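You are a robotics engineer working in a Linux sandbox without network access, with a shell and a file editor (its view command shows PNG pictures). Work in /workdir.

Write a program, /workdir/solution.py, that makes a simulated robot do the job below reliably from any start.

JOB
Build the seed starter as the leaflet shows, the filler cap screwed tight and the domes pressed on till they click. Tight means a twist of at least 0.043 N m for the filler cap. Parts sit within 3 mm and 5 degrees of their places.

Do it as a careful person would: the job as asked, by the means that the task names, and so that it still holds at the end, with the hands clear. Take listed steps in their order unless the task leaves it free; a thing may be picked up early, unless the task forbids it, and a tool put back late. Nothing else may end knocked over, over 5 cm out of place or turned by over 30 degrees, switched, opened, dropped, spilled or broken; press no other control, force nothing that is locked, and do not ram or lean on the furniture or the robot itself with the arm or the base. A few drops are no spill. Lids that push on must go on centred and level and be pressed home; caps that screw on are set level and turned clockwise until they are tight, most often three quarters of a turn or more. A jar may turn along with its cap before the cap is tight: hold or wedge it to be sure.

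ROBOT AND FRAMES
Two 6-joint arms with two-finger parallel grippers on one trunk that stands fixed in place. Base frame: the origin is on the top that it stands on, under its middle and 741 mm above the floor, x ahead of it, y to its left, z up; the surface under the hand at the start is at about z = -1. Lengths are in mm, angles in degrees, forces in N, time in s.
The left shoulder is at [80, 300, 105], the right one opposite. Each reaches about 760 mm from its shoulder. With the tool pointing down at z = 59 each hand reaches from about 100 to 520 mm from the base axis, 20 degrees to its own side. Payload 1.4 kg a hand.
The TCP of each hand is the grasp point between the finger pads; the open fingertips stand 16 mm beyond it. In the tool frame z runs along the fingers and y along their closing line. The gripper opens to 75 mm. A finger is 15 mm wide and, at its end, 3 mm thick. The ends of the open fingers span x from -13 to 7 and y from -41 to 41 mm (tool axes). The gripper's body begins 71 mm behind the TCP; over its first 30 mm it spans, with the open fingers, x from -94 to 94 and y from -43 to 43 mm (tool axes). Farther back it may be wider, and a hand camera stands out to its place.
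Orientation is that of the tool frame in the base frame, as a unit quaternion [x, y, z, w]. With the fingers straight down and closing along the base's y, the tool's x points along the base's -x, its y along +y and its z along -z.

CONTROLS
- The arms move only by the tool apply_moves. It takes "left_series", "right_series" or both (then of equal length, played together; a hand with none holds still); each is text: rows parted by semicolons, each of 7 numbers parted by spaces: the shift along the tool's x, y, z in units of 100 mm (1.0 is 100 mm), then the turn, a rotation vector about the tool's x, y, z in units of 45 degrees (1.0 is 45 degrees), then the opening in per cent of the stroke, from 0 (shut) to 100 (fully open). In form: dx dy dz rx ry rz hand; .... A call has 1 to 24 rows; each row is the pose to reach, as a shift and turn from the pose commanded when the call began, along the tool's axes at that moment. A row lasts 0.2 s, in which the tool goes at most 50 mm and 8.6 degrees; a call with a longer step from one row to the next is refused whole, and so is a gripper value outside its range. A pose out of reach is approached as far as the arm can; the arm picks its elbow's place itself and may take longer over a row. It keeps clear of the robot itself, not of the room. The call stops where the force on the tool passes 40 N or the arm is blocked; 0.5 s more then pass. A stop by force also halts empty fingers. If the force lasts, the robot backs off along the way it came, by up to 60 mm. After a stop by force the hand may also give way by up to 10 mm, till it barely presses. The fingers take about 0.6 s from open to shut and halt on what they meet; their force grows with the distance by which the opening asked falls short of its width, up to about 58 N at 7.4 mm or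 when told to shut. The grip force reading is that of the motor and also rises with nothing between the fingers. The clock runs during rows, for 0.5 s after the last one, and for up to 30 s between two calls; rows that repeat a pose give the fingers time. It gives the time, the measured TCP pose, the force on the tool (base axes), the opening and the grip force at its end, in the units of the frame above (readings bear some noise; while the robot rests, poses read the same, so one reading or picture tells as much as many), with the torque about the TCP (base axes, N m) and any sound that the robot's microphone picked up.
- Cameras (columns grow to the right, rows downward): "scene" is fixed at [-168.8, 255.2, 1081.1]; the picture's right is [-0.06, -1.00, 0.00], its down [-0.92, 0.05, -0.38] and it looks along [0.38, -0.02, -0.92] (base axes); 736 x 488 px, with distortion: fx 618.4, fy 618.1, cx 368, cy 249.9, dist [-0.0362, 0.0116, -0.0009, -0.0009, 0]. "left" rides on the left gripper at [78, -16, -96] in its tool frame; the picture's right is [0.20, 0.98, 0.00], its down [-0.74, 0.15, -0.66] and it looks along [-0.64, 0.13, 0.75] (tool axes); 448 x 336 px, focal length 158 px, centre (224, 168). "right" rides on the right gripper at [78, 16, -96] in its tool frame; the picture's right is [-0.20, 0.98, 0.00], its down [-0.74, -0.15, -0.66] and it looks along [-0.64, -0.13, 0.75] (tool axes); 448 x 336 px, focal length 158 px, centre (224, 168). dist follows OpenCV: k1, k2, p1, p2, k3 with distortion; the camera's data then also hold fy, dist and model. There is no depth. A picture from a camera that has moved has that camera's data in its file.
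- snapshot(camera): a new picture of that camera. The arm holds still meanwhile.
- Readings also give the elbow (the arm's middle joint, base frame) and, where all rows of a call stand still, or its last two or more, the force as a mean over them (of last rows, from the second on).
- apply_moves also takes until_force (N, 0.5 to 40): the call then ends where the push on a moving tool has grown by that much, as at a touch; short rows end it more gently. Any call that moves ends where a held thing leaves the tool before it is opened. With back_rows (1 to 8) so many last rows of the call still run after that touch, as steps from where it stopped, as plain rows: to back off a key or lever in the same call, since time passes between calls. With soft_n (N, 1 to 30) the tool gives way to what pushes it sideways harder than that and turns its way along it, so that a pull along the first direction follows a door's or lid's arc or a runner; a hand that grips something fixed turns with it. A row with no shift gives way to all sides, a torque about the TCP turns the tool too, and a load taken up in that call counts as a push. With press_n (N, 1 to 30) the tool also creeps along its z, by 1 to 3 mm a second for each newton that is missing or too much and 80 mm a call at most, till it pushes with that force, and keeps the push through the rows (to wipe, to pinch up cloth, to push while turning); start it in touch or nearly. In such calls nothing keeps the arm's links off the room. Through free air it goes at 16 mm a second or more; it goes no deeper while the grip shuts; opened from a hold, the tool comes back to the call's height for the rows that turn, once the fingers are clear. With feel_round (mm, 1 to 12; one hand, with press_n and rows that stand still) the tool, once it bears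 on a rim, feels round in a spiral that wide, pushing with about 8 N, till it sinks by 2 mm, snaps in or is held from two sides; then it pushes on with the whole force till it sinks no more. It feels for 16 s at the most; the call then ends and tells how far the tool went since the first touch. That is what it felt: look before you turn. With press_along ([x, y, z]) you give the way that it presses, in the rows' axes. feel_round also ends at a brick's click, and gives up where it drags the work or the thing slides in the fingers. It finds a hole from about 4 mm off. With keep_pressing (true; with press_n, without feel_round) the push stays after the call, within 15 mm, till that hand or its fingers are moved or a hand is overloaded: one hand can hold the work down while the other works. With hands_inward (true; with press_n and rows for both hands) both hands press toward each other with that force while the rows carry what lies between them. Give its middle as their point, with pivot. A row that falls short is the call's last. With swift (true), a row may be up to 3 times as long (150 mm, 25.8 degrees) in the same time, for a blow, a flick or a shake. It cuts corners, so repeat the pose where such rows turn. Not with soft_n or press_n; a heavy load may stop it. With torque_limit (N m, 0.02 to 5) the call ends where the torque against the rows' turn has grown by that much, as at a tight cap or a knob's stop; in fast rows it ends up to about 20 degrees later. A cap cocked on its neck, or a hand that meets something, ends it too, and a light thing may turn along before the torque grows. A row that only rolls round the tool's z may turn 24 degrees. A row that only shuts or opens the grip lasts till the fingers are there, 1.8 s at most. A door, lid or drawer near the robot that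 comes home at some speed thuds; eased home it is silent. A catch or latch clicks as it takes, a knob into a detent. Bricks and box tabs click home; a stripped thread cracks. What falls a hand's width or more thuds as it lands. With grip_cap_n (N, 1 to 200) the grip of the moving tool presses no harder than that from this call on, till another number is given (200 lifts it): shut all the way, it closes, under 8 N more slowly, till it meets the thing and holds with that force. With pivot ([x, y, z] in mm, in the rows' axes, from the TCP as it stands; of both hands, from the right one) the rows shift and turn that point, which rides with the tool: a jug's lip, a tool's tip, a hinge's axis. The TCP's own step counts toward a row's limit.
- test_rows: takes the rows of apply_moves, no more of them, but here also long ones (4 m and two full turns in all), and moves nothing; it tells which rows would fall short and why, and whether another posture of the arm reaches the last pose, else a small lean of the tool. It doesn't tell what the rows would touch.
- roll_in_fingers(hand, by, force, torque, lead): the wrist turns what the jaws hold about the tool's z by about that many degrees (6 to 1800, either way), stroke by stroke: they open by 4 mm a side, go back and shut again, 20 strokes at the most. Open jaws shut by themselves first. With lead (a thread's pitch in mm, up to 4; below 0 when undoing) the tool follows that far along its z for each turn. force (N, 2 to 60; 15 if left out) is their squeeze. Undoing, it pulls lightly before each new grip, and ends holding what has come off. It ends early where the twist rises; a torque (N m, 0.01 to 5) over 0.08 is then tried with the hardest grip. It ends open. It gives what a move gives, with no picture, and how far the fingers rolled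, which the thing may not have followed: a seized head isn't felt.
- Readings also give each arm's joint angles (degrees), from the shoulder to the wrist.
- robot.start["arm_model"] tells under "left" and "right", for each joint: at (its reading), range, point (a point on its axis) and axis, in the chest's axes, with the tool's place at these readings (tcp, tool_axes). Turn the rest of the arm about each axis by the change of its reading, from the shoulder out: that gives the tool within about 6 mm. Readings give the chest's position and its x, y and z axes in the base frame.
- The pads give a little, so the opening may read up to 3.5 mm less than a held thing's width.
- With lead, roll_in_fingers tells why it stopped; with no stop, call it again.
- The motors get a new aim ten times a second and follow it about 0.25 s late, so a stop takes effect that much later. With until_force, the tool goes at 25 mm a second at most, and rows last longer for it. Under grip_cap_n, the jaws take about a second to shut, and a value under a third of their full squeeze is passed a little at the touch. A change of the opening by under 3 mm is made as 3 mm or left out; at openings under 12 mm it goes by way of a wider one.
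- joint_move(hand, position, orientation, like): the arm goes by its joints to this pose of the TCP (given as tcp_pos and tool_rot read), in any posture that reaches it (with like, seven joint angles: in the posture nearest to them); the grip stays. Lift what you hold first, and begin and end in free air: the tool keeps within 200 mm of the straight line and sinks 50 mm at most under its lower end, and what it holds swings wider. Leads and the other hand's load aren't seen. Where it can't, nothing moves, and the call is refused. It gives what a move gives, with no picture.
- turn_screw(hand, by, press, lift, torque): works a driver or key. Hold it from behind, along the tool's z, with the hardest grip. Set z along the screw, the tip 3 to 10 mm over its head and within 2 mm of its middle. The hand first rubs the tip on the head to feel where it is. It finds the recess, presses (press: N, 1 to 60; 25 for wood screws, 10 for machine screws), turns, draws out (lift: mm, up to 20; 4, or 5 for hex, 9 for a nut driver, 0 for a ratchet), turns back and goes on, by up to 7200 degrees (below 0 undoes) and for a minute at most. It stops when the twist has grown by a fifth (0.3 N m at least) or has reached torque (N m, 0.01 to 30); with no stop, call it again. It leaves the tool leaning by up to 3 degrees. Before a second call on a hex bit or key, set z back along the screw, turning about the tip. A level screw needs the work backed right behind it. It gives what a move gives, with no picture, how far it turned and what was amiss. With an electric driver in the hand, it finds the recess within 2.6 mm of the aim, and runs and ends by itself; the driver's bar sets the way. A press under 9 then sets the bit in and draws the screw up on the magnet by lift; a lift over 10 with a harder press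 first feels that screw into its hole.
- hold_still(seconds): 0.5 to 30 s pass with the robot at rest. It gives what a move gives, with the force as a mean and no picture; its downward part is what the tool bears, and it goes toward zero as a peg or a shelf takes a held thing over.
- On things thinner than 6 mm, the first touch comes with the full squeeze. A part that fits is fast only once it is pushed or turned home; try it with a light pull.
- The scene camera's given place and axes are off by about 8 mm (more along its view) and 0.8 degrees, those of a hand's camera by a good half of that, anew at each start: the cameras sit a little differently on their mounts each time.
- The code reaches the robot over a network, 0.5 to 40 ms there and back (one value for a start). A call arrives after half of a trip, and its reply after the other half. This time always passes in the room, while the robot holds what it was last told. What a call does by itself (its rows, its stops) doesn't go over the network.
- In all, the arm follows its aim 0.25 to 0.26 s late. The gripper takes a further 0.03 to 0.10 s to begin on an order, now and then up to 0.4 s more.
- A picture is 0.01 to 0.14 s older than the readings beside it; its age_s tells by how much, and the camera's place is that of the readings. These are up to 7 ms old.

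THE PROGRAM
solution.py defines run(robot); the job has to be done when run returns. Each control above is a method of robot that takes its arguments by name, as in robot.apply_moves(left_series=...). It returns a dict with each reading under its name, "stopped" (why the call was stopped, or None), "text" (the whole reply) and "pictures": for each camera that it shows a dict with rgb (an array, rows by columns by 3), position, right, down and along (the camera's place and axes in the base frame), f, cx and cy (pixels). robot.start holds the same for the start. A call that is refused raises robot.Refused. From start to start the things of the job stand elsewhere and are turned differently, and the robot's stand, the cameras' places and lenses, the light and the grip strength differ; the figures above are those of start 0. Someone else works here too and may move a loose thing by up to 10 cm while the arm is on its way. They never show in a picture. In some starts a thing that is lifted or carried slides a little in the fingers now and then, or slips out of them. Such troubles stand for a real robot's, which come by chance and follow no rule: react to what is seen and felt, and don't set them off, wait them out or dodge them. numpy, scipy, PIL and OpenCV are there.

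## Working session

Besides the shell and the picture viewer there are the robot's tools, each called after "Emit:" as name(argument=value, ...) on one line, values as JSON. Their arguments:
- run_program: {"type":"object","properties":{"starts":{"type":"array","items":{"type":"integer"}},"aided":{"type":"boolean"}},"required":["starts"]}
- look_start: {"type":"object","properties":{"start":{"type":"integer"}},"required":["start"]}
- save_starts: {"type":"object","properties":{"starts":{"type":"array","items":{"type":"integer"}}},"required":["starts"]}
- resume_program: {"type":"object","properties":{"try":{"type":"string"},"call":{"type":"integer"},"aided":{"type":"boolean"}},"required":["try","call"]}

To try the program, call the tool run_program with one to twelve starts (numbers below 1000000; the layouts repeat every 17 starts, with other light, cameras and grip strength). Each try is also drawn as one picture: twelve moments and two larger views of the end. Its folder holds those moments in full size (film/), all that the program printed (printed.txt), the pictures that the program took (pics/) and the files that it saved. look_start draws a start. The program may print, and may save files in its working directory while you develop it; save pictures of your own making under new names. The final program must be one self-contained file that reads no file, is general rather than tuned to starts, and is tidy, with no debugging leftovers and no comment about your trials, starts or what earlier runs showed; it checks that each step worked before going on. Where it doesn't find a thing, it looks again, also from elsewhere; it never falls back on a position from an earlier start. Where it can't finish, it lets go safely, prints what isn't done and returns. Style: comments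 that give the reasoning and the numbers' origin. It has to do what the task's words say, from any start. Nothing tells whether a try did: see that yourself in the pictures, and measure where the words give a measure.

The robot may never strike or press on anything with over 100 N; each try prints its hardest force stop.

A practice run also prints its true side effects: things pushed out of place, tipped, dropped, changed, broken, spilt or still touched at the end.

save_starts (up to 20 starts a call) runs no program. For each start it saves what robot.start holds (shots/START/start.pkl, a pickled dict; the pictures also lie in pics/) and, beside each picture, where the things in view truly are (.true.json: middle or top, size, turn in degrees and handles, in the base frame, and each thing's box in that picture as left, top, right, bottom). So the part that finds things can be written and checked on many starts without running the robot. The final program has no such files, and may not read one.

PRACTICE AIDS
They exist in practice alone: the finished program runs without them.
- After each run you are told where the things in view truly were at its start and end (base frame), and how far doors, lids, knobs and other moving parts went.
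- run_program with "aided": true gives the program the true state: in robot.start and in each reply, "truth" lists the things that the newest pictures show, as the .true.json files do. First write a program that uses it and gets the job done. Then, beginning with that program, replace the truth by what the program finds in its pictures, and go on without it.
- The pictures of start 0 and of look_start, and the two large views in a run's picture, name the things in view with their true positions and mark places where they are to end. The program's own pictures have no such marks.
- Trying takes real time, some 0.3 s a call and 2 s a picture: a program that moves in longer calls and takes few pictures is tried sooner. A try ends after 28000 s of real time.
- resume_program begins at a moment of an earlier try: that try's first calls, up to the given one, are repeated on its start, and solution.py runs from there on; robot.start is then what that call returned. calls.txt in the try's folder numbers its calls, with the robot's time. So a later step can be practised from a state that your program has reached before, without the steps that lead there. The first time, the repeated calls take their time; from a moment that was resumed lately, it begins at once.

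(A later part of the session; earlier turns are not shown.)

Emit:
run_program(starts=[24,26,27,29,30,31,32,33], aided=true)

```text
start 24: the program ran to its end; ended at 933 s after 522 calls; force stops 0; side effects: ss lamp is still touched; picture: runs/022_start24/film.png
truly, at the start (base frame, mm): mini pump middle [173.0, 574.0, 40.0], turned -89.0 degrees; pod deck middle [189.0, 385.0, 24.0], turned -89.0 degrees; yellow pod basket middle [181.0, 201.0, 38.0], turned -89.0 degrees; peat pellet middle [275.0, 203.0, 37.0], turned -89.0 degrees; purple pod basket middle [182.0, 136.0, 38.0], turned -89.0 degrees; peat pellet middle [277.0, 138.0, 37.0], turned -89.0 degrees; orange pod basket middle [184.0, 70.0, 38.0], turned -89.0 degrees; peat pellet middle [278.0, 72.0, 37.0], turned -89.0 degrees; lamp mast middle [372.0, 578.0, 108.0], turned -89.0 degrees; lamp head middle [271.0, 669.0, 22.0], turned -179.0 degrees; pod dome middle [370.0, 205.0, 24.0], turned -89.0 degrees; pod dome middle [371.0, 140.0, 24.0], turned -89.0 degrees; pod dome middle [373.0, 74.0, 24.0], turned -89.0 degrees; planter tank middle [343.0, 389.0, 46.0], turned -89.0 degrees; potting board middle [277.0, 387.0, 25.0], turned -89.0 degrees; seed starter leaflet middle [546.0, 409.0, 132.0], turned -87.0 degrees
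truly, at the end (base frame, mm): pod deck middle [331.0, 388.0, 92.0], turned -89.0 degrees; yellow pod basket middle [328.0, 475.0, 75.0], turned 28.0 degrees; peat pellet middle [328.0, 475.0, 81.0], turned -29.0 degrees; purple pod basket middle [330.0, 413.0, 75.0], turned 16.0 degrees; peat pellet middle [329.0, 413.0, 81.0], turned -35.0 degrees; orange pod basket middle [332.0, 352.0, 75.0], turned 30.0 degrees; peat pellet middle [332.0, 352.0, 81.0], turned -30.0 degrees; lamp mast middle [396.0, 389.0, 137.0], turned -89.0 degrees; lamp head middle [354.0, 388.0, 225.0], turned -89.0 degrees; filler cap middle [333.0, 293.0, 103.0], turned -14.0 degrees; pod dome middle [328.0, 475.0, 112.0], turned 78.0 degrees; pod dome middle [330.0, 413.0, 112.0], turned 64.0 degrees; pod dome middle [332.0, 352.0, 112.0], turned -105.0 degrees; guest tray leaflet middle [557.0, -157.0, 132.0], turned -89.0 degrees; planter tank middle [343.0, 389.0, 46.0], turned -89.0 degrees; linen napkin middle [308.0, -133.0, 16.0], its own corners [[330.0, -119.0, 0.0], [349.0, -216.0, 2.0], [369.0, -210.0, 20.0], [318.0, 0.0, 0.0]], 28% lying open
[41] pump True 0.76 0.85 [ 0.7 -0.1 -0.1] 0
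[66] deck True 0.86 0.74 [ 0.4 -0.4  0. ] 0
[202] cap True 0.93 1.00 [ 0.2 -0.3 -0.8] 4
[223] yellow basket True 0.82 0.97 [-0.6 -0.1 -0. ] 0
[245] purple basket True 0.82 0.98 [-0.3 -0.6 -0. ] 0
[268] orange basket True 0.83 0.95 [ 0.3 -0.2 -0. ] 0
[290] pellet 1 True 0.80 0.65 [-0.3 -0.2 -0. ] 0
[310] pellet 2 True 0.81 0.71 [-0.4 -0.2 -0. ] 0
[331] pellet 3 True 0.79 0.66 [0.  0.3 0. ] 0
[360] dome 1 True 0.84 0.70 [-0.   0.2  0.1] 0
[391] dome 2 True 0.82 0.80 [ 0.2 -0.1 -0.1] 0
[421] dome 3 True 0.89 0.74 [ 0.5  0.2 -0. ] 0
[447] mast True 0.83 0.50 [-0.6  0.1  0.5] 0
[489] lamp: the lamp does not come to rest at its depth
[504] lamp: the lamp does not come to rest at its depth
[521] lamp True 0.80 0.60 [-0.1 -0.3 -0.1] 0
522 calls 135 pics 1438 s cpu 91

start 26: the program ran to its end; ended at 746 s after 428 calls; force stops 0; side effects: ss basket2 is still touched; ss dome2 is still touched; picture: runs/022_start26/film.png
truly, at the start (base frame, mm): mini pump middle [192.0, 511.0, 35.0], turned -89.0 degrees; pod deck middle [205.0, 334.0, 20.0], turned -89.0 degrees; yellow pod basket middle [196.0, 162.0, 33.0], turned -89.0 degrees; peat pellet middle [285.0, 163.0, 33.0], turned -89.0 degrees; purple pod basket middle [197.0, 100.0, 33.0], turned -89.0 degrees; peat pellet middle [286.0, 101.0, 33.0], turned -89.0 degrees; orange pod basket middle [198.0, 39.0, 33.0], turned -89.0 degrees; peat pellet middle [287.0, 40.0, 33.0], turned -89.0 degrees; lamp mast middle [378.0, 513.0, 99.0], turned -89.0 degrees; lamp head middle [284.0, 599.0, 19.0], turned -179.0 degrees; pod dome middle [373.0, 164.0, 20.0], turned -89.0 degrees; pod dome middle [374.0, 103.0, 20.0], turned -89.0 degrees; pod dome middle [375.0, 41.0, 20.0], turned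 -89.0 degrees; planter tank middle [349.0, 336.0, 40.0], turned -89.0 degrees; seed starter leaflet middle [547.0, 344.0, 130.0], turned -88.0 degrees; potting board middle [287.0, 335.0, 21.0], turned -89.0 degrees
truly, at the end (base frame, mm): pod deck middle [338.0, 346.0, 84.0], turned -89.0 degrees; yellow pod basket middle [336.0, 426.0, 68.0], turned 16.0 degrees; peat pellet middle [337.0, 425.0, 74.0], turned -50.0 degrees; purple pod basket middle [337.0, 370.0, 68.0], turned 31.0 degrees; peat pellet middle [337.0, 370.0, 74.0], turned -30.0 degrees; orange pod basket middle [338.0, 313.0, 75.0], turned 29.0 degrees; peat pellet middle [339.0, 310.0, 80.0], turned -40.0 degrees; lamp mast middle [378.0, 513.0, 99.0], turned -89.0 degrees; lamp head middle [284.0, 599.0, 19.0], turned -179.0 degrees; filler cap middle [339.0, 257.0, 95.0], turned 23.0 degrees; pod dome middle [336.0, 426.0, 103.0], turned 29.0 degrees; pod dome middle [337.0, 370.0, 103.0], turned -61.0 degrees; pod dome middle [339.0, 306.0, 117.0], turned -91.0 degrees; planter tank middle [350.0, 336.0, 40.0], turned -89.0 degrees; potting board middle [287.0, 335.0, 21.0], turned -89.0 degrees; linen napkin middle [315.0, -186.0, 14.0], its own corners [[337.0, -171.0, -2.0], [355.0, -268.0, 0.0], [376.0, -263.0, 18.0], [326.0, -53.0, -2.0]], 28% lying open
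[45] pump True 0.59 0.86 [-0.  -0.5 -0. ] 0
[69] deck True 0.74 0.80 [-0.8  0.3  0.1] 0
[156] cap True 0.92 0.98 [-0.1 -0.6  0.2] 5
[178] yellow basket True 0.80 0.82 [ 0.8  0.  -0.7] 0
[201] purple basket True 0.83 0.96 [ 0.1 -0.4 -0. ] 0
[224] orange basket True 0.83 0.98 [ 0.1 -0.4 -0. ] 0
[244] pellet 1 True 0.82 0.74 [-0.1  0.5  0.2] 0
[264] pellet 2 True 0.82 0.87 [-0.1 -0.  -0. ] 0
[285] pellet 3 True 0.79 0.79 [-0.6  0.5 -0.2] 0
[311] dome 1 True 0.78 0.82 [-0.2 -1.3 -0. ] 0
[336] dome 2 True 0.88 0.88 [-0.1  0.3 -0. ] 0
[366] dome 3: the dome 3 has not clicked
[386] dome 3: the dome 3 has not clicked
[407] dome 3: the dome 3 has not clicked
[427] dome 3: the dome 3 has not clicked
[428] Traceback (most recent call last): | line 1895, in run | line 1796, in run | line 1781, in do | line 1760, in fit | line 1651, in press | <run_path>.Trouble: the dome 3 has not clicked | 
428 calls 119 pics 1209 s cpu 84

start 27: the program ran to its end; ended at 742 s after 473 calls; force stops 0; side effects: ss basket2 is still touched; picture: runs/022_start27/film.png
truly, at the start (base frame, mm): pod deck middle [198.0, 333.0, 16.0], turned -90.0 degrees; yellow pod basket middle [186.0, 161.0, 28.0], turned -90.0 degrees; peat pellet middle [275.0, 160.0, 28.0], turned -90.0 degrees; purple pod basket middle [186.0, 99.0, 28.0], turned -90.0 degrees; peat pellet middle [275.0, 99.0, 28.0], turned -90.0 degrees; orange pod basket middle [186.0, 38.0, 28.0], turned -90.0 degrees; peat pellet middle [274.0, 37.0, 28.0], turned -90.0 degrees; lamp mast middle [375.0, 510.0, 94.0], turned -90.0 degrees; lamp head middle [282.0, 597.0, 14.0], turned 180.0 degrees; filler cap middle [272.0, 510.0, 8.0], turned -90.0 degrees; pod dome middle [364.0, 160.0, 15.0],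 turned -90.0 degrees; pod dome middle [363.0, 98.0, 15.0], turned -90.0 degrees; pod dome middle [363.0, 37.0, 15.0], turned -90.0 degrees; planter tank middle [343.0, 333.0, 36.0], turned -90.0 degrees; seed starter leaflet middle [546.0, 336.0, 125.0], turned -90.0 degrees; guest tray leaflet middle [546.0, -219.0, 125.0], turned -90.0 degrees
truly, at the end (base frame, mm): pod deck middle [331.0, 333.0, 79.0], turned -90.0 degrees; yellow pod basket middle [332.0, 415.0, 64.0], turned 0.0 degrees; peat pellet middle [275.0, 160.0, 28.0], turned -90.0 degrees; purple pod basket middle [331.0, 358.0, 64.0], turned 31.0 degrees; peat pellet middle [275.0, 99.0, 28.0], turned -90.0 degrees; orange pod basket middle [340.0, 324.0, 101.0], turned -22.0 degrees; peat pellet middle [274.0, 37.0, 28.0], turned -90.0 degrees; lamp mast middle [375.0, 510.0, 94.0], turned -90.0 degrees; lamp head middle [282.0, 597.0, 14.0], turned 180.0 degrees; filler cap middle [331.0, 245.0, 90.0], turned -35.0 degrees; pod dome middle [364.0, 160.0, 15.0], turned -90.0 degrees; pod dome middle [363.0, 98.0, 15.0], turned -90.0 degrees; pod dome middle [363.0, 37.0, 15.0], turned -90.0 degrees; planter tank middle [343.0, 333.0, 36.0], turned -90.0 degrees; potting board middle [281.0, 333.0, 16.0], turned -90.0 degrees; guest tray leaflet middle [546.0, -219.0, 125.0], turned -90.0 degrees
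[44] pump True 0.70 0.91 [ 0.2 -0.4 -0. ] 0
[144] deck: the deck does not go in
[222] deck: the deck does not go in
[285] deck: the deck does not come to rest at its depth
[342] deck True 0.91 0.82 [ 0.7 -0.1 -0. ] 0
[415] cap True 0.93 0.99 [ 0.2 -0.2 -0.2] 3
[437] yellow basket True 0.81 0.96 [ 0.1 -0.  -0. ] 0
[458] purple basket True 0.86 0.97 [-0.  -0.2 -0. ] 0
[470] orange basket: the tank is not where it was
[473] Traceback (most recent call last): | line 1895, in run | line 1796, in run | line 1781, in do | line 1748, in fit | line 1452, in find | line 1845, in true | KeyError: <<run_path>.Part object at 0x7ff220f6ead0> | 
473 calls 130 pics 1199 s cpu 80

start 29: the program ran to its end; ended at 447 s after 208 calls; force stops 0; side effects: none; picture: runs/022_start29/film.png
truly, at the start (base frame, mm): mini pump middle [188.0, 602.0, 36.0], turned -87.0 degrees; pod deck middle [210.0, 424.0, 21.0], turned -87.0 degrees; yellow pod basket middle [209.0, 249.0, 34.0], turned -87.0 degrees; peat pellet middle [298.0, 254.0, 34.0], turned -87.0 degrees; purple pod basket middle [212.0, 186.0, 34.0], turned -87.0 degrees; peat pellet middle [302.0, 192.0, 34.0], turned -87.0 degrees; peat pellet middle [305.0, 129.0, 34.0], turned -87.0 degrees; lamp mast middle [377.0, 613.0, 101.0], turned -87.0 degrees; lamp head middle [277.0, 696.0, 19.0], turned -177.0 degrees; filler cap middle [273.0, 607.0, 13.0], turned -87.0 degrees; pod dome middle [388.0, 259.0, 21.0], turned -87.0 degrees; pod dome middle [391.0, 197.0, 21.0], turned -87.0 degrees; pod dome middle [395.0, 134.0, 21.0], turned -87.0 degrees; planter tank middle [356.0, 432.0, 42.0], turned -87.0 degrees; potting board middle [293.0, 429.0, 22.0], turned -87.0 degrees; linen napkin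 middle [344.0, -91.0, 14.0], its own corners [[364.0, -75.0, -2.0], [387.0, -171.0, 1.0], [407.0, -165.0, 19.0], [349.0, 43.0, -2.0]], 28% lying open
truly, at the end (base frame, mm): mini pump middle [349.0, 348.0, 42.0], turned -86.0 degrees; pod deck middle [260.0, 435.0, 52.0], turned -87.0 degrees; yellow pod basket middle [209.0, 249.0, 34.0], turned -87.0 degrees; peat pellet middle [298.0, 254.0, 34.0], turned -87.0 degrees; purple pod basket middle [212.0, 186.0, 34.0], turned -87.0 degrees; peat pellet middle [302.0, 192.0, 34.0], turned -87.0 degrees; orange pod basket middle [216.0, 124.0, 34.0], turned -87.0 degrees; peat pellet middle [305.0, 129.0, 34.0], turned -87.0 degrees; lamp mast middle [377.0, 613.0, 101.0], turned -87.0 degrees; lamp head middle [277.0, 696.0, 19.0], turned -177.0 degrees; filler cap middle [273.0, 607.0, 13.0], turned -87.0 degrees; pod dome middle [391.0, 197.0, 21.0], turned -87.0 degrees; pod dome middle [395.0, 134.0, 21.0], turned -87.0 degrees; potting board middle [293.0, 429.0, 22.0], turned -87.0 degrees; planter tank middle [356.0, 432.0, 42.0], turned -87.0 degrees; linen napkin middle [344.0, -91.0, 14.0], its own corners [[364.0, -75.0, -2.0], [387.0, -171.0, 1.0], [407.0, -165.0, 19.0], [349.0, 43.0, -2.0]], 28% lying open
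[40] pump True 0.80 0.85 [ 0.2 -0.4 -0. ] 0
[49] deck: it has slipped from the fingers
[121] deck: the deck is nowhere to be seen
[188] deck: the deck is nowhere to be seen
[206] deck: there is no way to take the deck
[208] Traceback (most recent call last): | line 1895, in run | line 1796, in run | line 1781, in do | line 1753, in fit | line 1732, in fetch | line 1717, in turn_round | <run_path>.Trouble: there is no way to take the deck | 
208 calls 90 pics 420 s cpu 81

start 30: the program ran to its end; ended at 390 s after 216 calls; force stops 0; side effects: ss basket2 is still touched; picture: runs/022_start30/film.png
truly, at the start (base frame, mm): mini pump middle [182.0, 589.0, 38.0], turned -87.0 degrees; pod deck middle [204.0, 402.0, 22.0], turned -87.0 degrees; yellow pod basket middle [203.0, 219.0, 36.0], turned -87.0 degrees; peat pellet middle [297.0, 225.0, 35.0], turned -87.0 degrees; purple pod basket middle [207.0, 154.0, 36.0], turned -87.0 degrees; peat pellet middle [300.0, 160.0, 35.0], turned -87.0 degrees; orange pod basket middle [210.0, 89.0, 36.0], turned -87.0 degrees; peat pellet middle [304.0, 95.0, 35.0], turned -87.0 degrees; lamp mast middle [379.0, 600.0, 105.0], turned -87.0 degrees; lamp head middle [275.0, 686.0, 21.0], turned -177.0 degrees; pod dome middle [390.0, 230.0, 22.0], turned -87.0 degrees; pod dome middle [394.0, 165.0, 22.0], turned -87.0 degrees; pod dome middle [398.0, 100.0, 22.0], turned -87.0 degrees; planter tank middle [357.0, 411.0, 44.0], turned -87.0 degrees; potting board middle [291.0, 407.0, 23.0], turned -87.0 degrees; linen napkin middle [342.0, -112.0, 14.0], its own corners [[363.0, -96.0, -2.0], [385.0, -193.0, 1.0], [405.0, -186.0, 19.0], [347.0, 21.0, -2.0]], 28% lying open
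truly, at the end (base frame, mm): pod deck middle [345.0, 410.0, 90.0], turned -87.0 degrees; yellow pod basket middle [341.0, 496.0, 73.0], turned 18.0 degrees; peat pellet middle [297.0, 225.0, 35.0], turned -87.0 degrees; purple pod basket middle [344.0, 436.0, 73.0], turned 33.0 degrees; peat pellet middle [300.0, 160.0, 35.0], turned -87.0 degrees; orange pod basket middle [355.0, 400.0, 113.0], turned -8.0 degrees; peat pellet middle [304.0, 95.0, 35.0], turned -87.0 degrees; lamp mast middle [379.0, 600.0, 105.0], turned -87.0 degrees; lamp head middle [275.0, 686.0, 21.0], turned -177.0 degrees; filler cap middle [350.0, 316.0, 101.0], turned -58.0 degrees; pod dome middle [390.0, 230.0, 22.0], turned -87.0 degrees; pod dome middle [394.0, 165.0, 22.0], turned -87.0 degrees; pod dome middle [398.0, 100.0, 22.0], turned -87.0 degrees; planter tank middle [357.0, 411.0, 44.0], turned -87.0 degrees; potting board middle [291.0, 407.0, 23.0], turned -87.0 degrees; seed starter leaflet middle [562.0, 444.0, 130.0], turned -88.0 degrees
[52] pump True 0.69 0.91 [0.6 0.3 0. ] 0
[82] deck True 0.87 0.80 [ 0.2 -0.3  0. ] 0
[158] cap True 0.91 1.00 [-0.1 -0.4  0.6] 3
[179] yellow basket True 0.85 0.97 [-0.   0.5  0. ] 0
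[201] purple basket True 0.85 0.97 [ 0.2  0.2 -0. ] 0
[213] orange basket: the tank is not where it was
[216] Traceback (most recent call last): | line 1895, in run | line 1796, in run | line 1781, in do | line 1748, in fit | line 1452, in find | line 1845, in true | KeyError: <<run_path>.Part object at 0x7fe4631fead0> | 
216 calls 61 pics 543 s cpu 41

start 31: the program ran to its end; ended at 814 s after 443 calls; force stops 0; side effects: ss lamp is still touched; picture: runs/022_start31/film.png
truly, at the start (base frame, mm): mini pump middle [204.0, 528.0, 38.0], turned -94.0 degrees; pod deck middle [202.0, 342.0, 22.0], turned -94.0 degrees; yellow pod basket middle [176.0, 163.0, 35.0], turned -94.0 degrees; purple pod basket middle [171.0, 98.0, 35.0], turned -94.0 degrees; peat pellet middle [264.0, 91.0, 35.0], turned -94.0 degrees; orange pod basket middle [166.0, 34.0, 35.0], turned -94.0 degrees; peat pellet middle [259.0, 27.0, 35.0], turned -94.0 degrees; lamp mast middle [399.0, 513.0, 104.0], turned -94.0 degrees; lamp head middle [309.0, 612.0, 20.0], turned 176.0 degrees; filler cap middle [292.0, 522.0, 14.0], turned -94.0 degrees; pod dome middle [361.0, 148.0, 22.0], turned -94.0 degrees; pod dome middle [356.0, 84.0, 22.0], turned -94.0 degrees; pod dome middle [351.0, 19.0, 22.0], turned -94.0 degrees; planter tank middle [353.0, 330.0, 43.0], turned -94.0 degrees; guest tray leaflet middle [518.0, -236.0, 130.0], turned -93.0 degrees; seed starter leaflet middle [554.0, 368.0, 130.0], turned -94.0 degrees
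truly, at the end (base frame, mm): pod deck middle [341.0, 331.0, 89.0], turned -95.0 degrees; yellow pod basket middle [347.0, 417.0, 72.0], turned 12.0 degrees; peat pellet middle [347.0, 417.0, 78.0], turned -34.0 degrees; purple pod basket middle [344.0, 356.0, 72.0], turned 25.0 degrees; peat pellet middle [343.0, 356.0, 78.0], turned -37.0 degrees; orange pod basket middle [338.0, 296.0, 72.0], turned 25.0 degrees; peat pellet middle [337.0, 296.0, 78.0], turned -50.0 degrees; lamp mast middle [407.0, 326.0, 134.0], turned -94.0 degrees; lamp head middle [369.0, 328.0, 221.0], turned -94.0 degrees; filler cap middle [333.0, 238.0, 100.0], turned 51.0 degrees; pod dome middle [347.0, 417.0, 109.0], turned 39.0 degrees; pod dome middle [344.0, 356.0, 109.0], turned 70.0 degrees; pod dome middle [338.0, 296.0, 109.0], turned -95.0 degrees; guest tray leaflet middle [518.0, -236.0, 130.0], turned -93.0 degrees; planter tank middle [353.0, 331.0, 43.0], turned -94.0 degrees; potting board middle [287.0, 336.0, 23.0], turned -94.0 degrees
[39] pump True 0.64 0.90 [ 0.4 -0.1 -0.1] 0
[70] deck True 0.83 0.78 [ 0.3 -0.1  0. ] 0
[132] cap True 0.90 0.99 [ 0.1 -0.5  0.1] 4
[153] yellow basket True 0.82 0.95 [-0.5 -0.1  0. ] 0
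[175] purple basket True 0.80 0.98 [ 0.1  0.2 -0. ] 0
[198] orange basket True 0.82 0.93 [ 0.1 -0.3 -0. ] 0
[218] pellet 1 True 0.80 0.61 [ 0.  -0.1  0. ] 0
[238] pellet 2 True 0.80 0.74 [-0.3 -0.2 -0. ] 0
[257] pellet 3 True 0.78 0.68 [-0.1  0.4 -0. ] 0
[285] dome 1 True 0.75 0.82 [-0.2 -0.3  0.1] 0
[308] dome 2 True 0.78 0.88 [ 0.2 -0.1 -0. ] 0
[331] dome 3 True 0.85 0.78 [0.2 0.  0. ] 0
[358] mast True 0.70 0.50 [0.2 0.1 0.4] 0
[442] lamp True 0.64 0.64 [ 0.6  0.3 -0. ] 0
443 calls 126 pics 1281 s cpu 87

start 32: the program ran to its end; ended at 382 s after 210 calls; force stops 0; side effects: ss basket2 is still touched; picture: runs/022_start32/film.png
truly, at the start (base frame, mm): mini pump middle [223.0, 526.0, 39.0], turned -92.0 degrees; pod deck middle [227.0, 342.0, 24.0], turned -92.0 degrees; yellow pod basket middle [208.0, 164.0, 37.0], turned -92.0 degrees; peat pellet middle [300.0, 160.0, 37.0], turned -92.0 degrees; purple pod basket middle [206.0, 100.0, 37.0], turned -92.0 degrees; peat pellet middle [298.0, 96.0, 37.0], turned -92.0 degrees; orange pod basket middle [203.0, 36.0, 37.0], turned -92.0 degrees; peat pellet middle [295.0, 33.0, 37.0], turned -92.0 degrees; lamp mast middle [416.0, 518.0, 105.0], turned -92.0 degrees; lamp head middle [323.0, 612.0, 22.0], turned 178.0 degrees; filler cap middle [310.0, 523.0, 16.0], turned -92.0 degrees; pod dome middle [392.0, 156.0, 24.0], turned -92.0 degrees; pod dome middle [390.0, 93.0, 24.0], turned -92.0 degrees; pod dome middle [387.0, 29.0, 24.0], turned -92.0 degrees; planter tank middle [377.0, 336.0, 45.0], turned -92.0 degrees; potting board middle [312.0, 339.0, 24.0], turned -92.0 degrees
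truly, at the end (base frame, mm): pod deck middle [365.0, 336.0, 90.0], turned -92.0 degrees; yellow pod basket middle [368.0, 421.0, 74.0], turned -18.0 degrees; peat pellet middle [300.0, 160.0, 37.0], turned -92.0 degrees; purple pod basket middle [366.0, 362.0, 74.0], turned 28.0 degrees; peat pellet middle [298.0, 96.0, 37.0], turned -92.0 degrees; orange pod basket middle [375.0, 326.0, 113.0], turned -9.0 degrees; peat pellet middle [295.0, 33.0, 37.0], turned -92.0 degrees; lamp mast middle [416.0, 518.0, 105.0], turned -92.0 degrees; lamp head middle [323.0, 612.0, 22.0], turned 178.0 degrees; filler cap middle [362.0, 244.0, 101.0], turned 31.0 degrees; pod dome middle [392.0, 156.0, 24.0], turned -92.0 degrees; pod dome middle [390.0, 93.0, 24.0], turned -92.0 degrees; pod dome middle [387.0, 29.0, 24.0], turned -92.0 degrees; planter tank middle [377.0, 336.0, 45.0], turned -92.0 degrees; potting board middle [312.0, 339.0, 24.0], turned -92.0 degrees; guest tray leaflet middle [559.0, -222.0, 132.0], turned -92.0 degrees
[52] pump True 0.84 0.94 [ 0.  -0.2 -0. ] 0
[84] deck True 0.86 0.79 [-0.4  0.2  0. ] 0
[153] cap True 0.90 0.99 [-0.1 -0.5  0.2] 4
[173] yellow basket True 0.84 0.93 [-0. -0. -0.] 0
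[194] purple basket True 0.85 0.97 [ 0.1  0.4 -0. ] 0
[207] orange basket: the tank is not where it was
[210] Traceback (most recent call last): | line 1895, in run | line 1796, in run | line 1781, in do | line 1748, in fit | line 1452, in find | line 1845, in true | KeyError: <<run_path>.Part object at 0x7f96ed16ead0> | 
210 calls 61 pics 542 s cpu 41

start 33: the program ran to its end; ended at 369 s after 200 calls; force stops 0; side effects: ss basket2 is still touched; picture: runs/022_start33/film.png
truly, at the start (base frame, mm): pod deck middle [220.0, 399.0, 19.0], turned -87.0 degrees; yellow pod basket middle [217.0, 215.0, 33.0], turned -87.0 degrees; peat pellet middle [311.0, 219.0, 32.0], turned -87.0 degrees; purple pod basket middle [220.0, 150.0, 33.0], turned -87.0 degrees; peat pellet middle [314.0, 154.0, 32.0], turned -87.0 degrees; orange pod basket middle [223.0, 84.0, 33.0], turned -87.0 degrees; peat pellet middle [317.0, 89.0, 32.0], turned -87.0 degrees; lamp mast middle [398.0, 596.0, 103.0], turned -87.0 degrees; lamp head middle [295.0, 684.0, 17.0], turned -177.0 degrees; filler cap middle [289.0, 591.0, 11.0], turned -87.0 degrees; pod dome middle [405.0, 224.0, 19.0], turned -87.0 degrees; pod dome middle [408.0, 158.0, 19.0], turned -87.0 degrees; pod dome middle [411.0, 93.0, 19.0], turned -87.0 degrees; planter tank middle [374.0, 406.0, 40.0], turned -87.0 degrees; potting board middle [308.0, 403.0, 20.0], turned -87.0 degrees; seed starter leaflet middle [578.0, 378.0, 127.0], turned -90.0 degrees
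truly, at the end (base frame, mm): pod deck middle [362.0, 406.0, 87.0], turned -87.0 degrees; yellow pod basket middle [357.0, 493.0, 70.0], turned -13.0 degrees; peat pellet middle [311.0, 219.0, 32.0], turned -87.0 degrees; purple pod basket middle [360.0, 432.0, 70.0], turned 34.0 degrees; peat pellet middle [314.0, 154.0, 32.0], turned -87.0 degrees; orange pod basket middle [374.0, 398.0, 110.0], turned 3.0 degrees; peat pellet middle [317.0, 89.0, 32.0], turned -87.0 degrees; lamp mast middle [398.0, 596.0, 102.0], turned -87.0 degrees; lamp head middle [295.0, 684.0, 17.0], turned -177.0 degrees; filler cap middle [366.0, 311.0, 98.0], turned 47.0 degrees; pod dome middle [405.0, 224.0, 19.0], turned -87.0 degrees; pod dome middle [408.0, 158.0, 19.0], turned -87.0 degrees; pod dome middle [411.0, 93.0, 19.0], turned -87.0 degrees; planter tank middle [374.0, 406.0, 40.0], turned -87.0 degrees; potting board middle [308.0, 403.0, 20.0], turned -87.0 degrees; seed starter leaflet middle [578.0, 378.0, 127.0], turned -90.0 degrees
[35] pump True 0.72 0.90 [0.2 0.  0.1] 0
[55] deck True 0.87 0.81 [-0.3 -0.5  0. ] 0
[141] cap True 0.88 0.98 [-0.1 -0.8  0.1] 5
[163] yellow basket True 0.84 0.93 [-0.4 -0.  -0. ] 0
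[185] purple basket True 0.83 0.97 [-0.1 -0.5 -0. ] 0
[197] orange basket: the tank is not where it was
[200] Traceback (most recent call last): | line 1895, in run | line 1796, in run | line 1781, in do | line 1748, in fit | line 1452, in find | line 1845, in true | KeyError: <<run_path>.Part object at 0x7f8d86d66ad0> | 
200 calls 61 pics 544 s cpu 42
```

```bash
cd /workdir && ls && wc -l src/*.py && cat src/a_geom.py src/b_kit.py
```

```text
V2.pkl
__pycache__
cal.py
dev.py
dry.py
ed.py
ex
fing.py
kerr.py
kin.py
layouts.npy
lg.py
mask2.npy
mk.sh
model.pkl
mont.py
mv.py
n.sh
ov.py
pics
plan_views.py
plot.py
rp.py
runs
shots
shp.py
solution.py
src
start0
t.py
t2.py
t3.py
t4.py
t5.py
t6.py
t7.py
t8.py
tr.py
v
views2.pkl
vote.py
zm.py
  223 src/a_geom.py
  125 src/b_kit.py
  161 src/c_arm.py
  629 src/d_see.py
  200 src/e_move.py
  170 src/f_hand.py
  277 src/g_job.py
  102 src/z_dev.py
 1887 total
from collections import namedtuple

import cv2
import numpy as np
from scipy.linalg import block_diag
from scipy.ndimage import gaussian_filter, maximum_filter1d
from scipy.spatial.transform import Rotation

# ---------------------------------------------------------------- poses
# A pose is a 4 x 4 matrix. Lengths are in mm; angles are in degrees wherever
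# they are written as numbers, and in radians inside rotation vectors.

X, Y, Z = np.eye(3)


def turn(w):
    return cv2.Rodrigues(np.asarray(w, float))[0]


def rotvec(R):
    return cv2.Rodrigues(np.ascontiguousarray(R[:3, :3]))[0].ravel()


def rx(a):
    return turn(X * np.radians(a))


def ry(a):
    return turn(Y * np.radians(a))


def rz(a):
    return turn(Z * np.radians(a))


def pose(p=(0, 0, 0), R=None):
    T = np.eye(4)
    T[:3, 3] = p
    if R is not None:
        T[:3, :3] = R
    return T


def inv(T):
    return pose(-T[:3, :3].T @ T[:3, 3], T[:3, :3].T)


def carry(T, points):
    return np.asarray(points, float) @ T[:3, :3].T + T[:3, 3]


def nudged(T, d):
    """T shifted by d[:3] and turned about its own origin by d[3:], in the outer axes."""
    return pose(T[:3, 3] + d[:3], turn(d[3:]) @ T[:3, :3])


def offset(T, start):
    """The d for which nudged(start, d) is T."""
    return np.r_[T[:3, 3] - start[:3, 3], rotvec(T[:3, :3] @ start[:3, :3].T)]


def raised(T, mm):
    return pose(mm * Z) @ T


def norm(v):
    return np.linalg.norm(v, axis=-1)


def unit(v):
    return v / np.maximum(norm(v), 1e-9)[..., None]


def yaw_of(T):
    return np.degrees(np.arctan2(T[1, 0], T[0, 0]))


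def tilt_of(T):
    return np.degrees(np.arccos(np.clip(T[2, 2], -1, 1)))


def wrap(a, period=360):
    return (a + period / 2) % period - period / 2


# ---------------------------------------------------------------- solids

SPACING = 2.5  # mm between the points on an edge: two or three pixels at working distance


class Solid:
    """A profile swept round an upright axis, along circles or along rectangles.

    A ring is (radius, z) or (half length, half width, z). The rings run with
    the material on their left: out along the bottom, up the outside, in over
    the top and down the inside. Rings listed in mute make no visible edge.
    """

    def __init__(self, centre, rings, mute=(), holes=()):
        self.centre = np.array([*centre, 0.0])
        self.round = len(rings[0]) == 2
        self.rings = np.array([(r[0], r[-2], r[-1]) for r in rings], float)
        self.holes = holes
        step = np.diff(self.rings[:, [0, 2]], axis=0)
        self.normals = unit(np.c_[step[:, 1], -step[:, 0]])
        top = self.rings.max(axis=0)
        low = self.rings[:, 2].min()
        self.box = self.centre + np.array([[-top[0], -top[1], low], top])
        edges = [self._ring(k) for k in range(len(rings)) if self.rings[k, 0] > 0 and k not in mute]
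        if not self.round:
            edges += [self._corners(k) for k in range(len(step)) if abs(step[k, 1]) > SPACING]
        self.edges = np.concatenate(edges)

    @staticmethod
    def _spread(length):
        n = max(1, int(length / SPACING + 0.37))
        return (np.arange(n) + 0.5) / n

    def _ring(self, k):
        """Rows of point, tangent and the normals of the two faces that meet at ring k."""
        a, b, z = self.rings[k]
        if self.round:
            t = 2 * np.pi * self._spread(2 * np.pi * max(a, 7))
            out = np.c_[np.cos(t), np.sin(t), 0 * t]
            points = a * out
        else:
            sides = [(X, a, b), (Y, b, a), (-X, a, b), (-Y, b, a)]
            spans = [(2 * self._spread(2 * half) - 1) * half for _, _, half in sides]
            points = np.vstack([d * far + np.outer(t, np.cross(Z, d)) for (d, far, _), t in zip(sides, spans)])
            out = np.vstack([np.tile(d, (len(t), 1)) for (d, _, _), t in zip(sides, spans)])
        faces = self.normals[[max(k - 1, 0), min(k, len(self.normals) - 1)]]
        return np.stack([points + self.centre + z * Z, np.cross(Z, out)] + [out * n[0] + Z * n[1] for n in faces], 1)

    def _corners(self, k):
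        """The upright edges. Long ones get no more points than short ones, or they would outvote the ends."""
        (a, b, z0), (_, _, z1) = self.rings[k:k + 2]
        side = self.normals[k, 0]
        return np.array([[self.centre + (i * a, j * b, z0 + t * (z1 - z0)), Z, i * side * X, j * side * Y]
                         for i in (-1, 1) for j in (-1, 1) for t in self._spread(min(abs(z1 - z0), 40))])

    def outline(self, eye):
        """Points and tangents of the edges that face the eye, and for each the
        way out of the solid if it lies on the silhouette (else zero)."""
        P, T, N1, N2 = self.edges.transpose(1, 0, 2)
        view = unit(eye - P)
        c1, c2 = (view * N1).sum(1), (view * N2).sum(1)
        rows = [np.stack([P, T, (N1 + N2) * (c1 * c2 < 0)[:, None]], 1)[np.maximum(c1, c2) > 0]]
        e = eye - self.centre
        for k, (nr, nz) in enumerate(self.normals if self.round else ()):
            (r0, _, z0), (r1, _, z1) = self.rings[k:k + 2]
            if nr < 0.05 or abs(graze := (nr * r0 + nz * (z0 - e[2])) / (nr * norm(e[:2]) + 1e-9)) >= 1:
                continue
            t = self._spread(np.hypot(r1 - r0, z1 - z0))[:, None]
            for a in np.arctan2(e[1], e[0]) + np.arccos(graze) * np.array([-1, 1]):
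                out = np.array([np.cos(a), np.sin(a), 0])
                along = (r1 - r0) * out + (z1 - z0) * Z
                points = self.centre + r0 * out + z0 * Z + t * along
                rows.append(np.stack([points, unit(along) + 0 * t, nr * out + nz * Z + 0 * t], 1))
        return np.concatenate(rows)

    def distance(self, points):
        """How far points are from the solid, taken as its widest ring at all heights; below 0 inside."""
        def beside(half):
            d = np.abs(p[:, :2]) - half
            return norm(p[:, :2]) - half[0] if self.round else norm(np.maximum(d, 0)) + np.minimum(d.max(1), 0)

        p = points - self.centre
        side = beside(self.box[1, :2] - self.centre[:2])
        over = np.maximum(self.box[0, 2] - p[:, 2], p[:, 2] - self.box[1, 2])
        d = np.hypot(np.maximum(side, 0), np.maximum(over, 0)) + np.minimum(np.maximum(side, over), 0)
        if not self.round and len(self.rings) > 4:
            d = np.maximum(d, np.minimum(-beside(self.rings[-2, :2]), p[:, 2] - self.rings[-1, 2]))
        return d

    def first_hit(self, eye, rays):
        """How far along each ray (in its own lengths) the solid is first met; inf for a miss."""
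        found = np.full(len(rays), np.inf)
        rays = np.where(np.abs(rays) < 1e-9, 1e-9, rays)
        slabs = (self.box[:, None] + [[[-0.1]], [[0.1]]] - eye) / rays
        near = np.maximum(slabs.min(0).max(1), 0) <= slabs.max(0).min(1)
        if not near.any():
            return found
        e, d = eye - self.centre, rays[near]
        best = found[near]
        for r0, r1 in zip(self.rings, self.rings[1:]):
            if r0[2] == r1[2]:
                t = (r0[2] - e[2]) / d[:, 2]
                xy = e[:2] + t[:, None] * d[:, :2]
                within = [norm(xy) < r[0] if self.round else (np.abs(xy) < r[:2]).all(1) for r in (r0, r1)]
                met = within[0] != within[1]
                for x, radius in self.holes:
                    met &= norm(xy - (x, 0)) > radius
                best = np.where(met & (t > 0) & (t < best), t, best)
                continue
            if self.round:
                slope = (r1[0] - r0[0]) / (r1[2] - r0[2])
                radius = r0[0] + slope * (e[2] - r0[2])
                a = d[:, 0] ** 2 + d[:, 1] ** 2 - (slope * d[:, 2]) ** 2
                b = d[:, :2] @ e[:2] - radius * slope * d[:, 2]
                disc = b * b - a * (e[:2] @ e[:2] - radius ** 2)
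                met = disc > 0
                both = [(-b + s * np.sqrt(np.abs(disc))) / a for s in (-1, 1)]
            else:
                walls = (np.array([[-r0[:2]], [r0[:2]]]) - e[:2]) / d[:, :2]
                both = [walls.min(0).max(1), walls.max(0).min(1)]
                met = both[0] < both[1]
            for t in both:
                z = e[2] + t * d[:, 2]
                best = np.where(met & ((z - r0[2]) * (z - r1[2]) < 0) & (t > 0) & (t < best), t, best)
        found[near] = best
        return found


def block(centre, a, b, z0, z1, **more):
    return Solid(centre, [(0, 0, z0), (a, b, z0), (a, b, z1), (0, 0, z1)], **more)


def well(centre, a, b, wall, z0, z1, floor, **more):
    """An open box with the inner half sizes a and b."""
    A, B = a + wall, b + wall
    return Solid(centre, [(0, 0, z0), (A, B, z0), (A, B, z1), (a, b, z1), (a, b, floor), (0, 0, floor)], **more)


# ---------------------------------------------------------------- the kit
# The shapes were measured from hand camera pictures, for a tank 250 mm long.
# All parts share one scale, which is measured at run time. Each part's origin
# is under its middle; x runs along the tank toward the filler neck, y toward
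# the mast's socket.

USUAL_SCALE = 0.97
HOLES = (-88.0, -26.0, 36.0)  # x of the deck's pod holes
NECK_X = 95.1
SOCKET = np.array([0.0, 66.6, 73.1])  # mouth of the tank's mast socket
BAY = np.array([88.1, 0.0, 13.0])  # mouth of the tank's pump bay
LAMP_SLEEVE = np.array([0.0, 37.7, 0.0])  # mouth of the lamp head's sleeve

SHAPES = {
    "board": [block((0, -55.2), 350.3, 150.1, -9, 0), block((251.2, -155.4), 96, 35, 0, 42.2),
              block((251.2, -60.4), 96, 25, 0, 20), well((-190.3, 45), 11.4, 7, 7.4, 0, 35.2, 0.5, mute=[4])],
    "tank": [well((0, 0), 119.5, 49.5, 5.5, 0, 75, 5, mute=[4]),
             well(BAY[:2], 18.8, 15.7, 3.9, 5, BAY[2], 5.1, mute=[1, 4]),
             well(SOCKET[:2], 10.6, 6.6, 5, 0, SOCKET[2], 30, mute=[4])],
    "pump": [block((0, 0), 17.3, 14.5, 0, 29.7), Solid((0, 0), [(0, 29.7), (6.4, 29.7), (6.4, 64), (0, 64)])],
    "deck": [block((0, 0), 125, 55, 7.8, 12.2, holes=[(x, 19.3) for x in HOLES]),
             Solid((NECK_X, 0), [(0, 12.2), (13, 12.2), (13, 31.9), (8.6, 32.2), (8.6, 12.2)], mute=[4])]
            + [Solid((x, 0), [(20, 12.2), (19.2, 12.2), (18.8, 8), (20, 8)], mute=[0, 3]) for x in HOLES],
    "cap": [Solid((0, 0), [(0, 0.3), (17.5, 0.3), (17.3, 14.7), (0, 15.5)])],
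    "basket": [Solid((0, 0), [(0, 0), (12, 0), (18, 40.4), (25.1, 40.4), (25.1, 48.6), (20.6, 48.6), (20.6, 54.1),
                              (19.4, 55.1), (15.8, 55.1), (10, 3), (0, 3)], mute=[5, 7, 9])],
    "pellet": [Solid((0, 0), [(0, 0), (10.1, 0), (14.1, 40.5), (14.2, 58.2), (3, 58.2), (0, 58.2)], mute=[2])],
    "dome": [Solid((0, 0), [(0, 0), (24.4, 0), (24.4, 19.9), (20.8, 26.4), (12.1, 30.3), (0, 31)])],
    "mast": [block((0, 0), 9.3, 6, 0, 200), block((0, 0), 10, 5.3, 0, 200, mute=[1, 2])],
    "lamp": [block((0, -29.6), 100, 19.3, 0, 14.2), block((0, 8.5), 12.1, 20.8, 2, 13.9),
             block(LAMP_SLEEVE[:2], 14.3, 10.4, 0, 28)],
}

# Name, shape, rough colour (red, green, blue) and the spot (x, y, z, turn) at
# which the kit is laid out on its board. A spot only says where to look
# first: no part is touched before it has been seen.
PACKING = [
    ("tank", "tank", (105, 130, 108), (0, 0, 0, 0)),
    ("pump", "pump", (50, 90, 150), (-190.3, -155.2, 0, 0)),
    ("deck", "deck", (200, 190, 170), (0, -143.5, 0, 0)),
    ("cap", "cap", (35, 60, 110), (-190.3, -65.2, 0, 0)),
    ("yellow basket", "basket", (160, 135, 30), (185, -155.6, 2, 0)),
    ("purple basket", "basket", (80, 40, 95), (251, -155.6, 2, 0)),
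    ("orange basket", "basket", (180, 80, 25), (317, -155.6, 2, 0)),
    ("mast", "mast", None, (-190.3, 45, 0, 0)),
    ("lamp", "lamp", (200, 190, 170), (-283.3, -54.9, 0, -90)),
]
PACKING += [(f"pellet {i + 1}", "pellet", (70, 48, 32), (185 + 66 * i, -60.5, 0, 0)) for i in range(3)]
PACKING += [(f"dome {i + 1}", "dome", (160, 165, 155), (185 + 66 * i, 34.7, 0, 0)) for i in range(3)]

# The leaflet's steps in their order: the part, what it goes on, and its seat there.
BASKETS = ("yellow basket", "purple basket", "orange basket")
STEPS = [("pump", "tank", (BAY[0], 0, 5.1)), ("deck", "tank", (0, 0, 67.2)), ("cap", "deck", (NECK_X, 0, 19.5))]
STEPS += [(name, "deck", (x, 0, -28.2)) for name, x in zip(BASKETS, HOLES)]
STEPS += [(f"pellet {i + 1}", name, (0, 0, 3.7)) for i, name in enumerate(BASKETS)]
STEPS += [(f"dome {i + 1}", name, (0, 0, 48.8)) for i, name in enumerate(BASKETS)]
STEPS += [("mast", "tank", (0, SOCKET[1], 30)), ("lamp", "mast", (0, -LAMP_SLEEVE[1], 176))]

# The turn after which a part looks the same again; 0 for the round ones.
SYMMETRY = {"board": 360, "tank": 360, "pump": 360, "deck": 360, "mast": 180, "lamp": 360,
            "cap": 0, "basket": 0, "pellet": 0, "dome": 0}

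# The ways in which a fallen part may lie other than upright, as turns from upright.
FALLEN = {"pump": [rx(90), ry(90)], "basket": [ry(72), ry(180)], "pellet": [ry(86), ry(180)],
          "cap": [ry(180)], "dome": [ry(180)], "mast": [rx(90), ry(90)]}

# ---------------------------------------------------------------- the hand

STROKE = 75.0
# The hand camera's rated place on the tool; its true place is found at run time.
MOUNT = pose((78.6, -16.2, -97.3), Rotation.from_matrix(
    [[0.2028, -0.7387, -0.6428], [0.9792, 0.1530, 0.1331], [0.0, -0.6565, 0.7543]]).as_matrix())
# A finger's corners as tool x, distance outward from its pad, tool z, measured
# from pictures at several openings: back root, back of the tip, front of the
# tip (inside, outside), knee, outer root, inner root.
FINGER = np.array([[-69.25, 3.24, -58.08], [-9.67, 0, 10.72], [5.75, -0.11, 16.31], [5.75, 3.08, 16.31],
                   [7.57, 7.29, -13.36], [6.21, 24.16, -50.93], [7.82, 3.18, -59.03]])
# Its cross-sections from the tip back: z at the front and back, x at the front and back, inner and outer face.
FINGER_SECTIONS = [(16.3, 10.7, 5.8, -9.7, 0, 3.1), (-13.4, -13.4, 7.6, -30.5, 1.2, 7.3),
                   (-51, -51, 8, -63, 2.9, 24.2), (-70, -70, 8, -75, 3.3, 25.5)]


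def finger_hulls(gap):
    """Corners of the convex pieces of both fingers, in tool axes."""
    cuts = [np.array([(x, gap / 2 + y, z) for x, z in ((xf, zf), (xb, zb)) for y in (y0, y1)])
            for zf, zb, xf, xb, y0, y1 in FINGER_SECTIONS]
    return [np.vstack(pair) * (1, side, 1) for pair in zip(cuts, cuts[1:]) for side in (-1, 1)]


def finger_outline(gap):
    """Points, tangents and outward ways on the fingers' silhouettes, in tool axes."""
    rows = []
    for side in (-1, 1):
        corners = (FINGER + (0, gap / 2, 0)) * (1, side, 1)
        sees_pad = gap > (15 if side > 0 else 40)
        edges = [(2, 3, 0, 2), (3, 4, 0, 10), (4, 5, 0, 20)]
        edges += [(0, 1, 0.25, 26), (1, 2, 0, 3)] if sees_pad else [(6, 2, 0.2, 20)] if 5 < gap < 25 else []
        for a, b, begin, n in edges:
            t = begin + (1 - begin) * (np.arange(n)[:, None] + 0.5) / n
            along = corners[b] - corners[a]
            points = corners[a] + t * along
            rows.append(np.stack([points, unit(along) + 0 * t, points - corners.mean(0)], 1))
    return np.concatenate(rows)


def lattice(low, high, step):
    """Points all over the surface of a box."""
    counts = np.maximum(2, np.ceil((np.array(high) - low) / step).astype(int) + 1)
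    index = np.indices(counts).reshape(3, -1).T
    index = index[((index == 0) | (index == counts - 1)).any(1)]
    return low + index / (counts - 1) * (np.array(high) - low)


# The gripper's body, its motor, the camera and the camera's bracket.
BODY = np.vstack([lattice((-94, -48, -110), (10, 48, -66), 24), lattice((-80, -36, -200), (-8, 36, -110), 30),
                  lattice((58, -38, -122), (98, 6, -76), 22), lattice((10, -30, -150), (60, 10, -110), 40)])


def hand_points(gap):
    """Points all over the hand, in tool axes, for keeping it clear of things.
    The fingers' backs need 30 % more room than they seem to."""
    t = np.linspace(0, 1, 6, endpoint=False)[:, None, None]
    fingers = np.vstack([(h[:4] + t * (h[4:] - h[:4])).reshape(-1, 3) for h in finger_hulls(gap)])
    fingers[:, 0] += 0.3 * np.minimum(fingers[:, 0], 0)
    return np.vstack([BODY, fingers])
```

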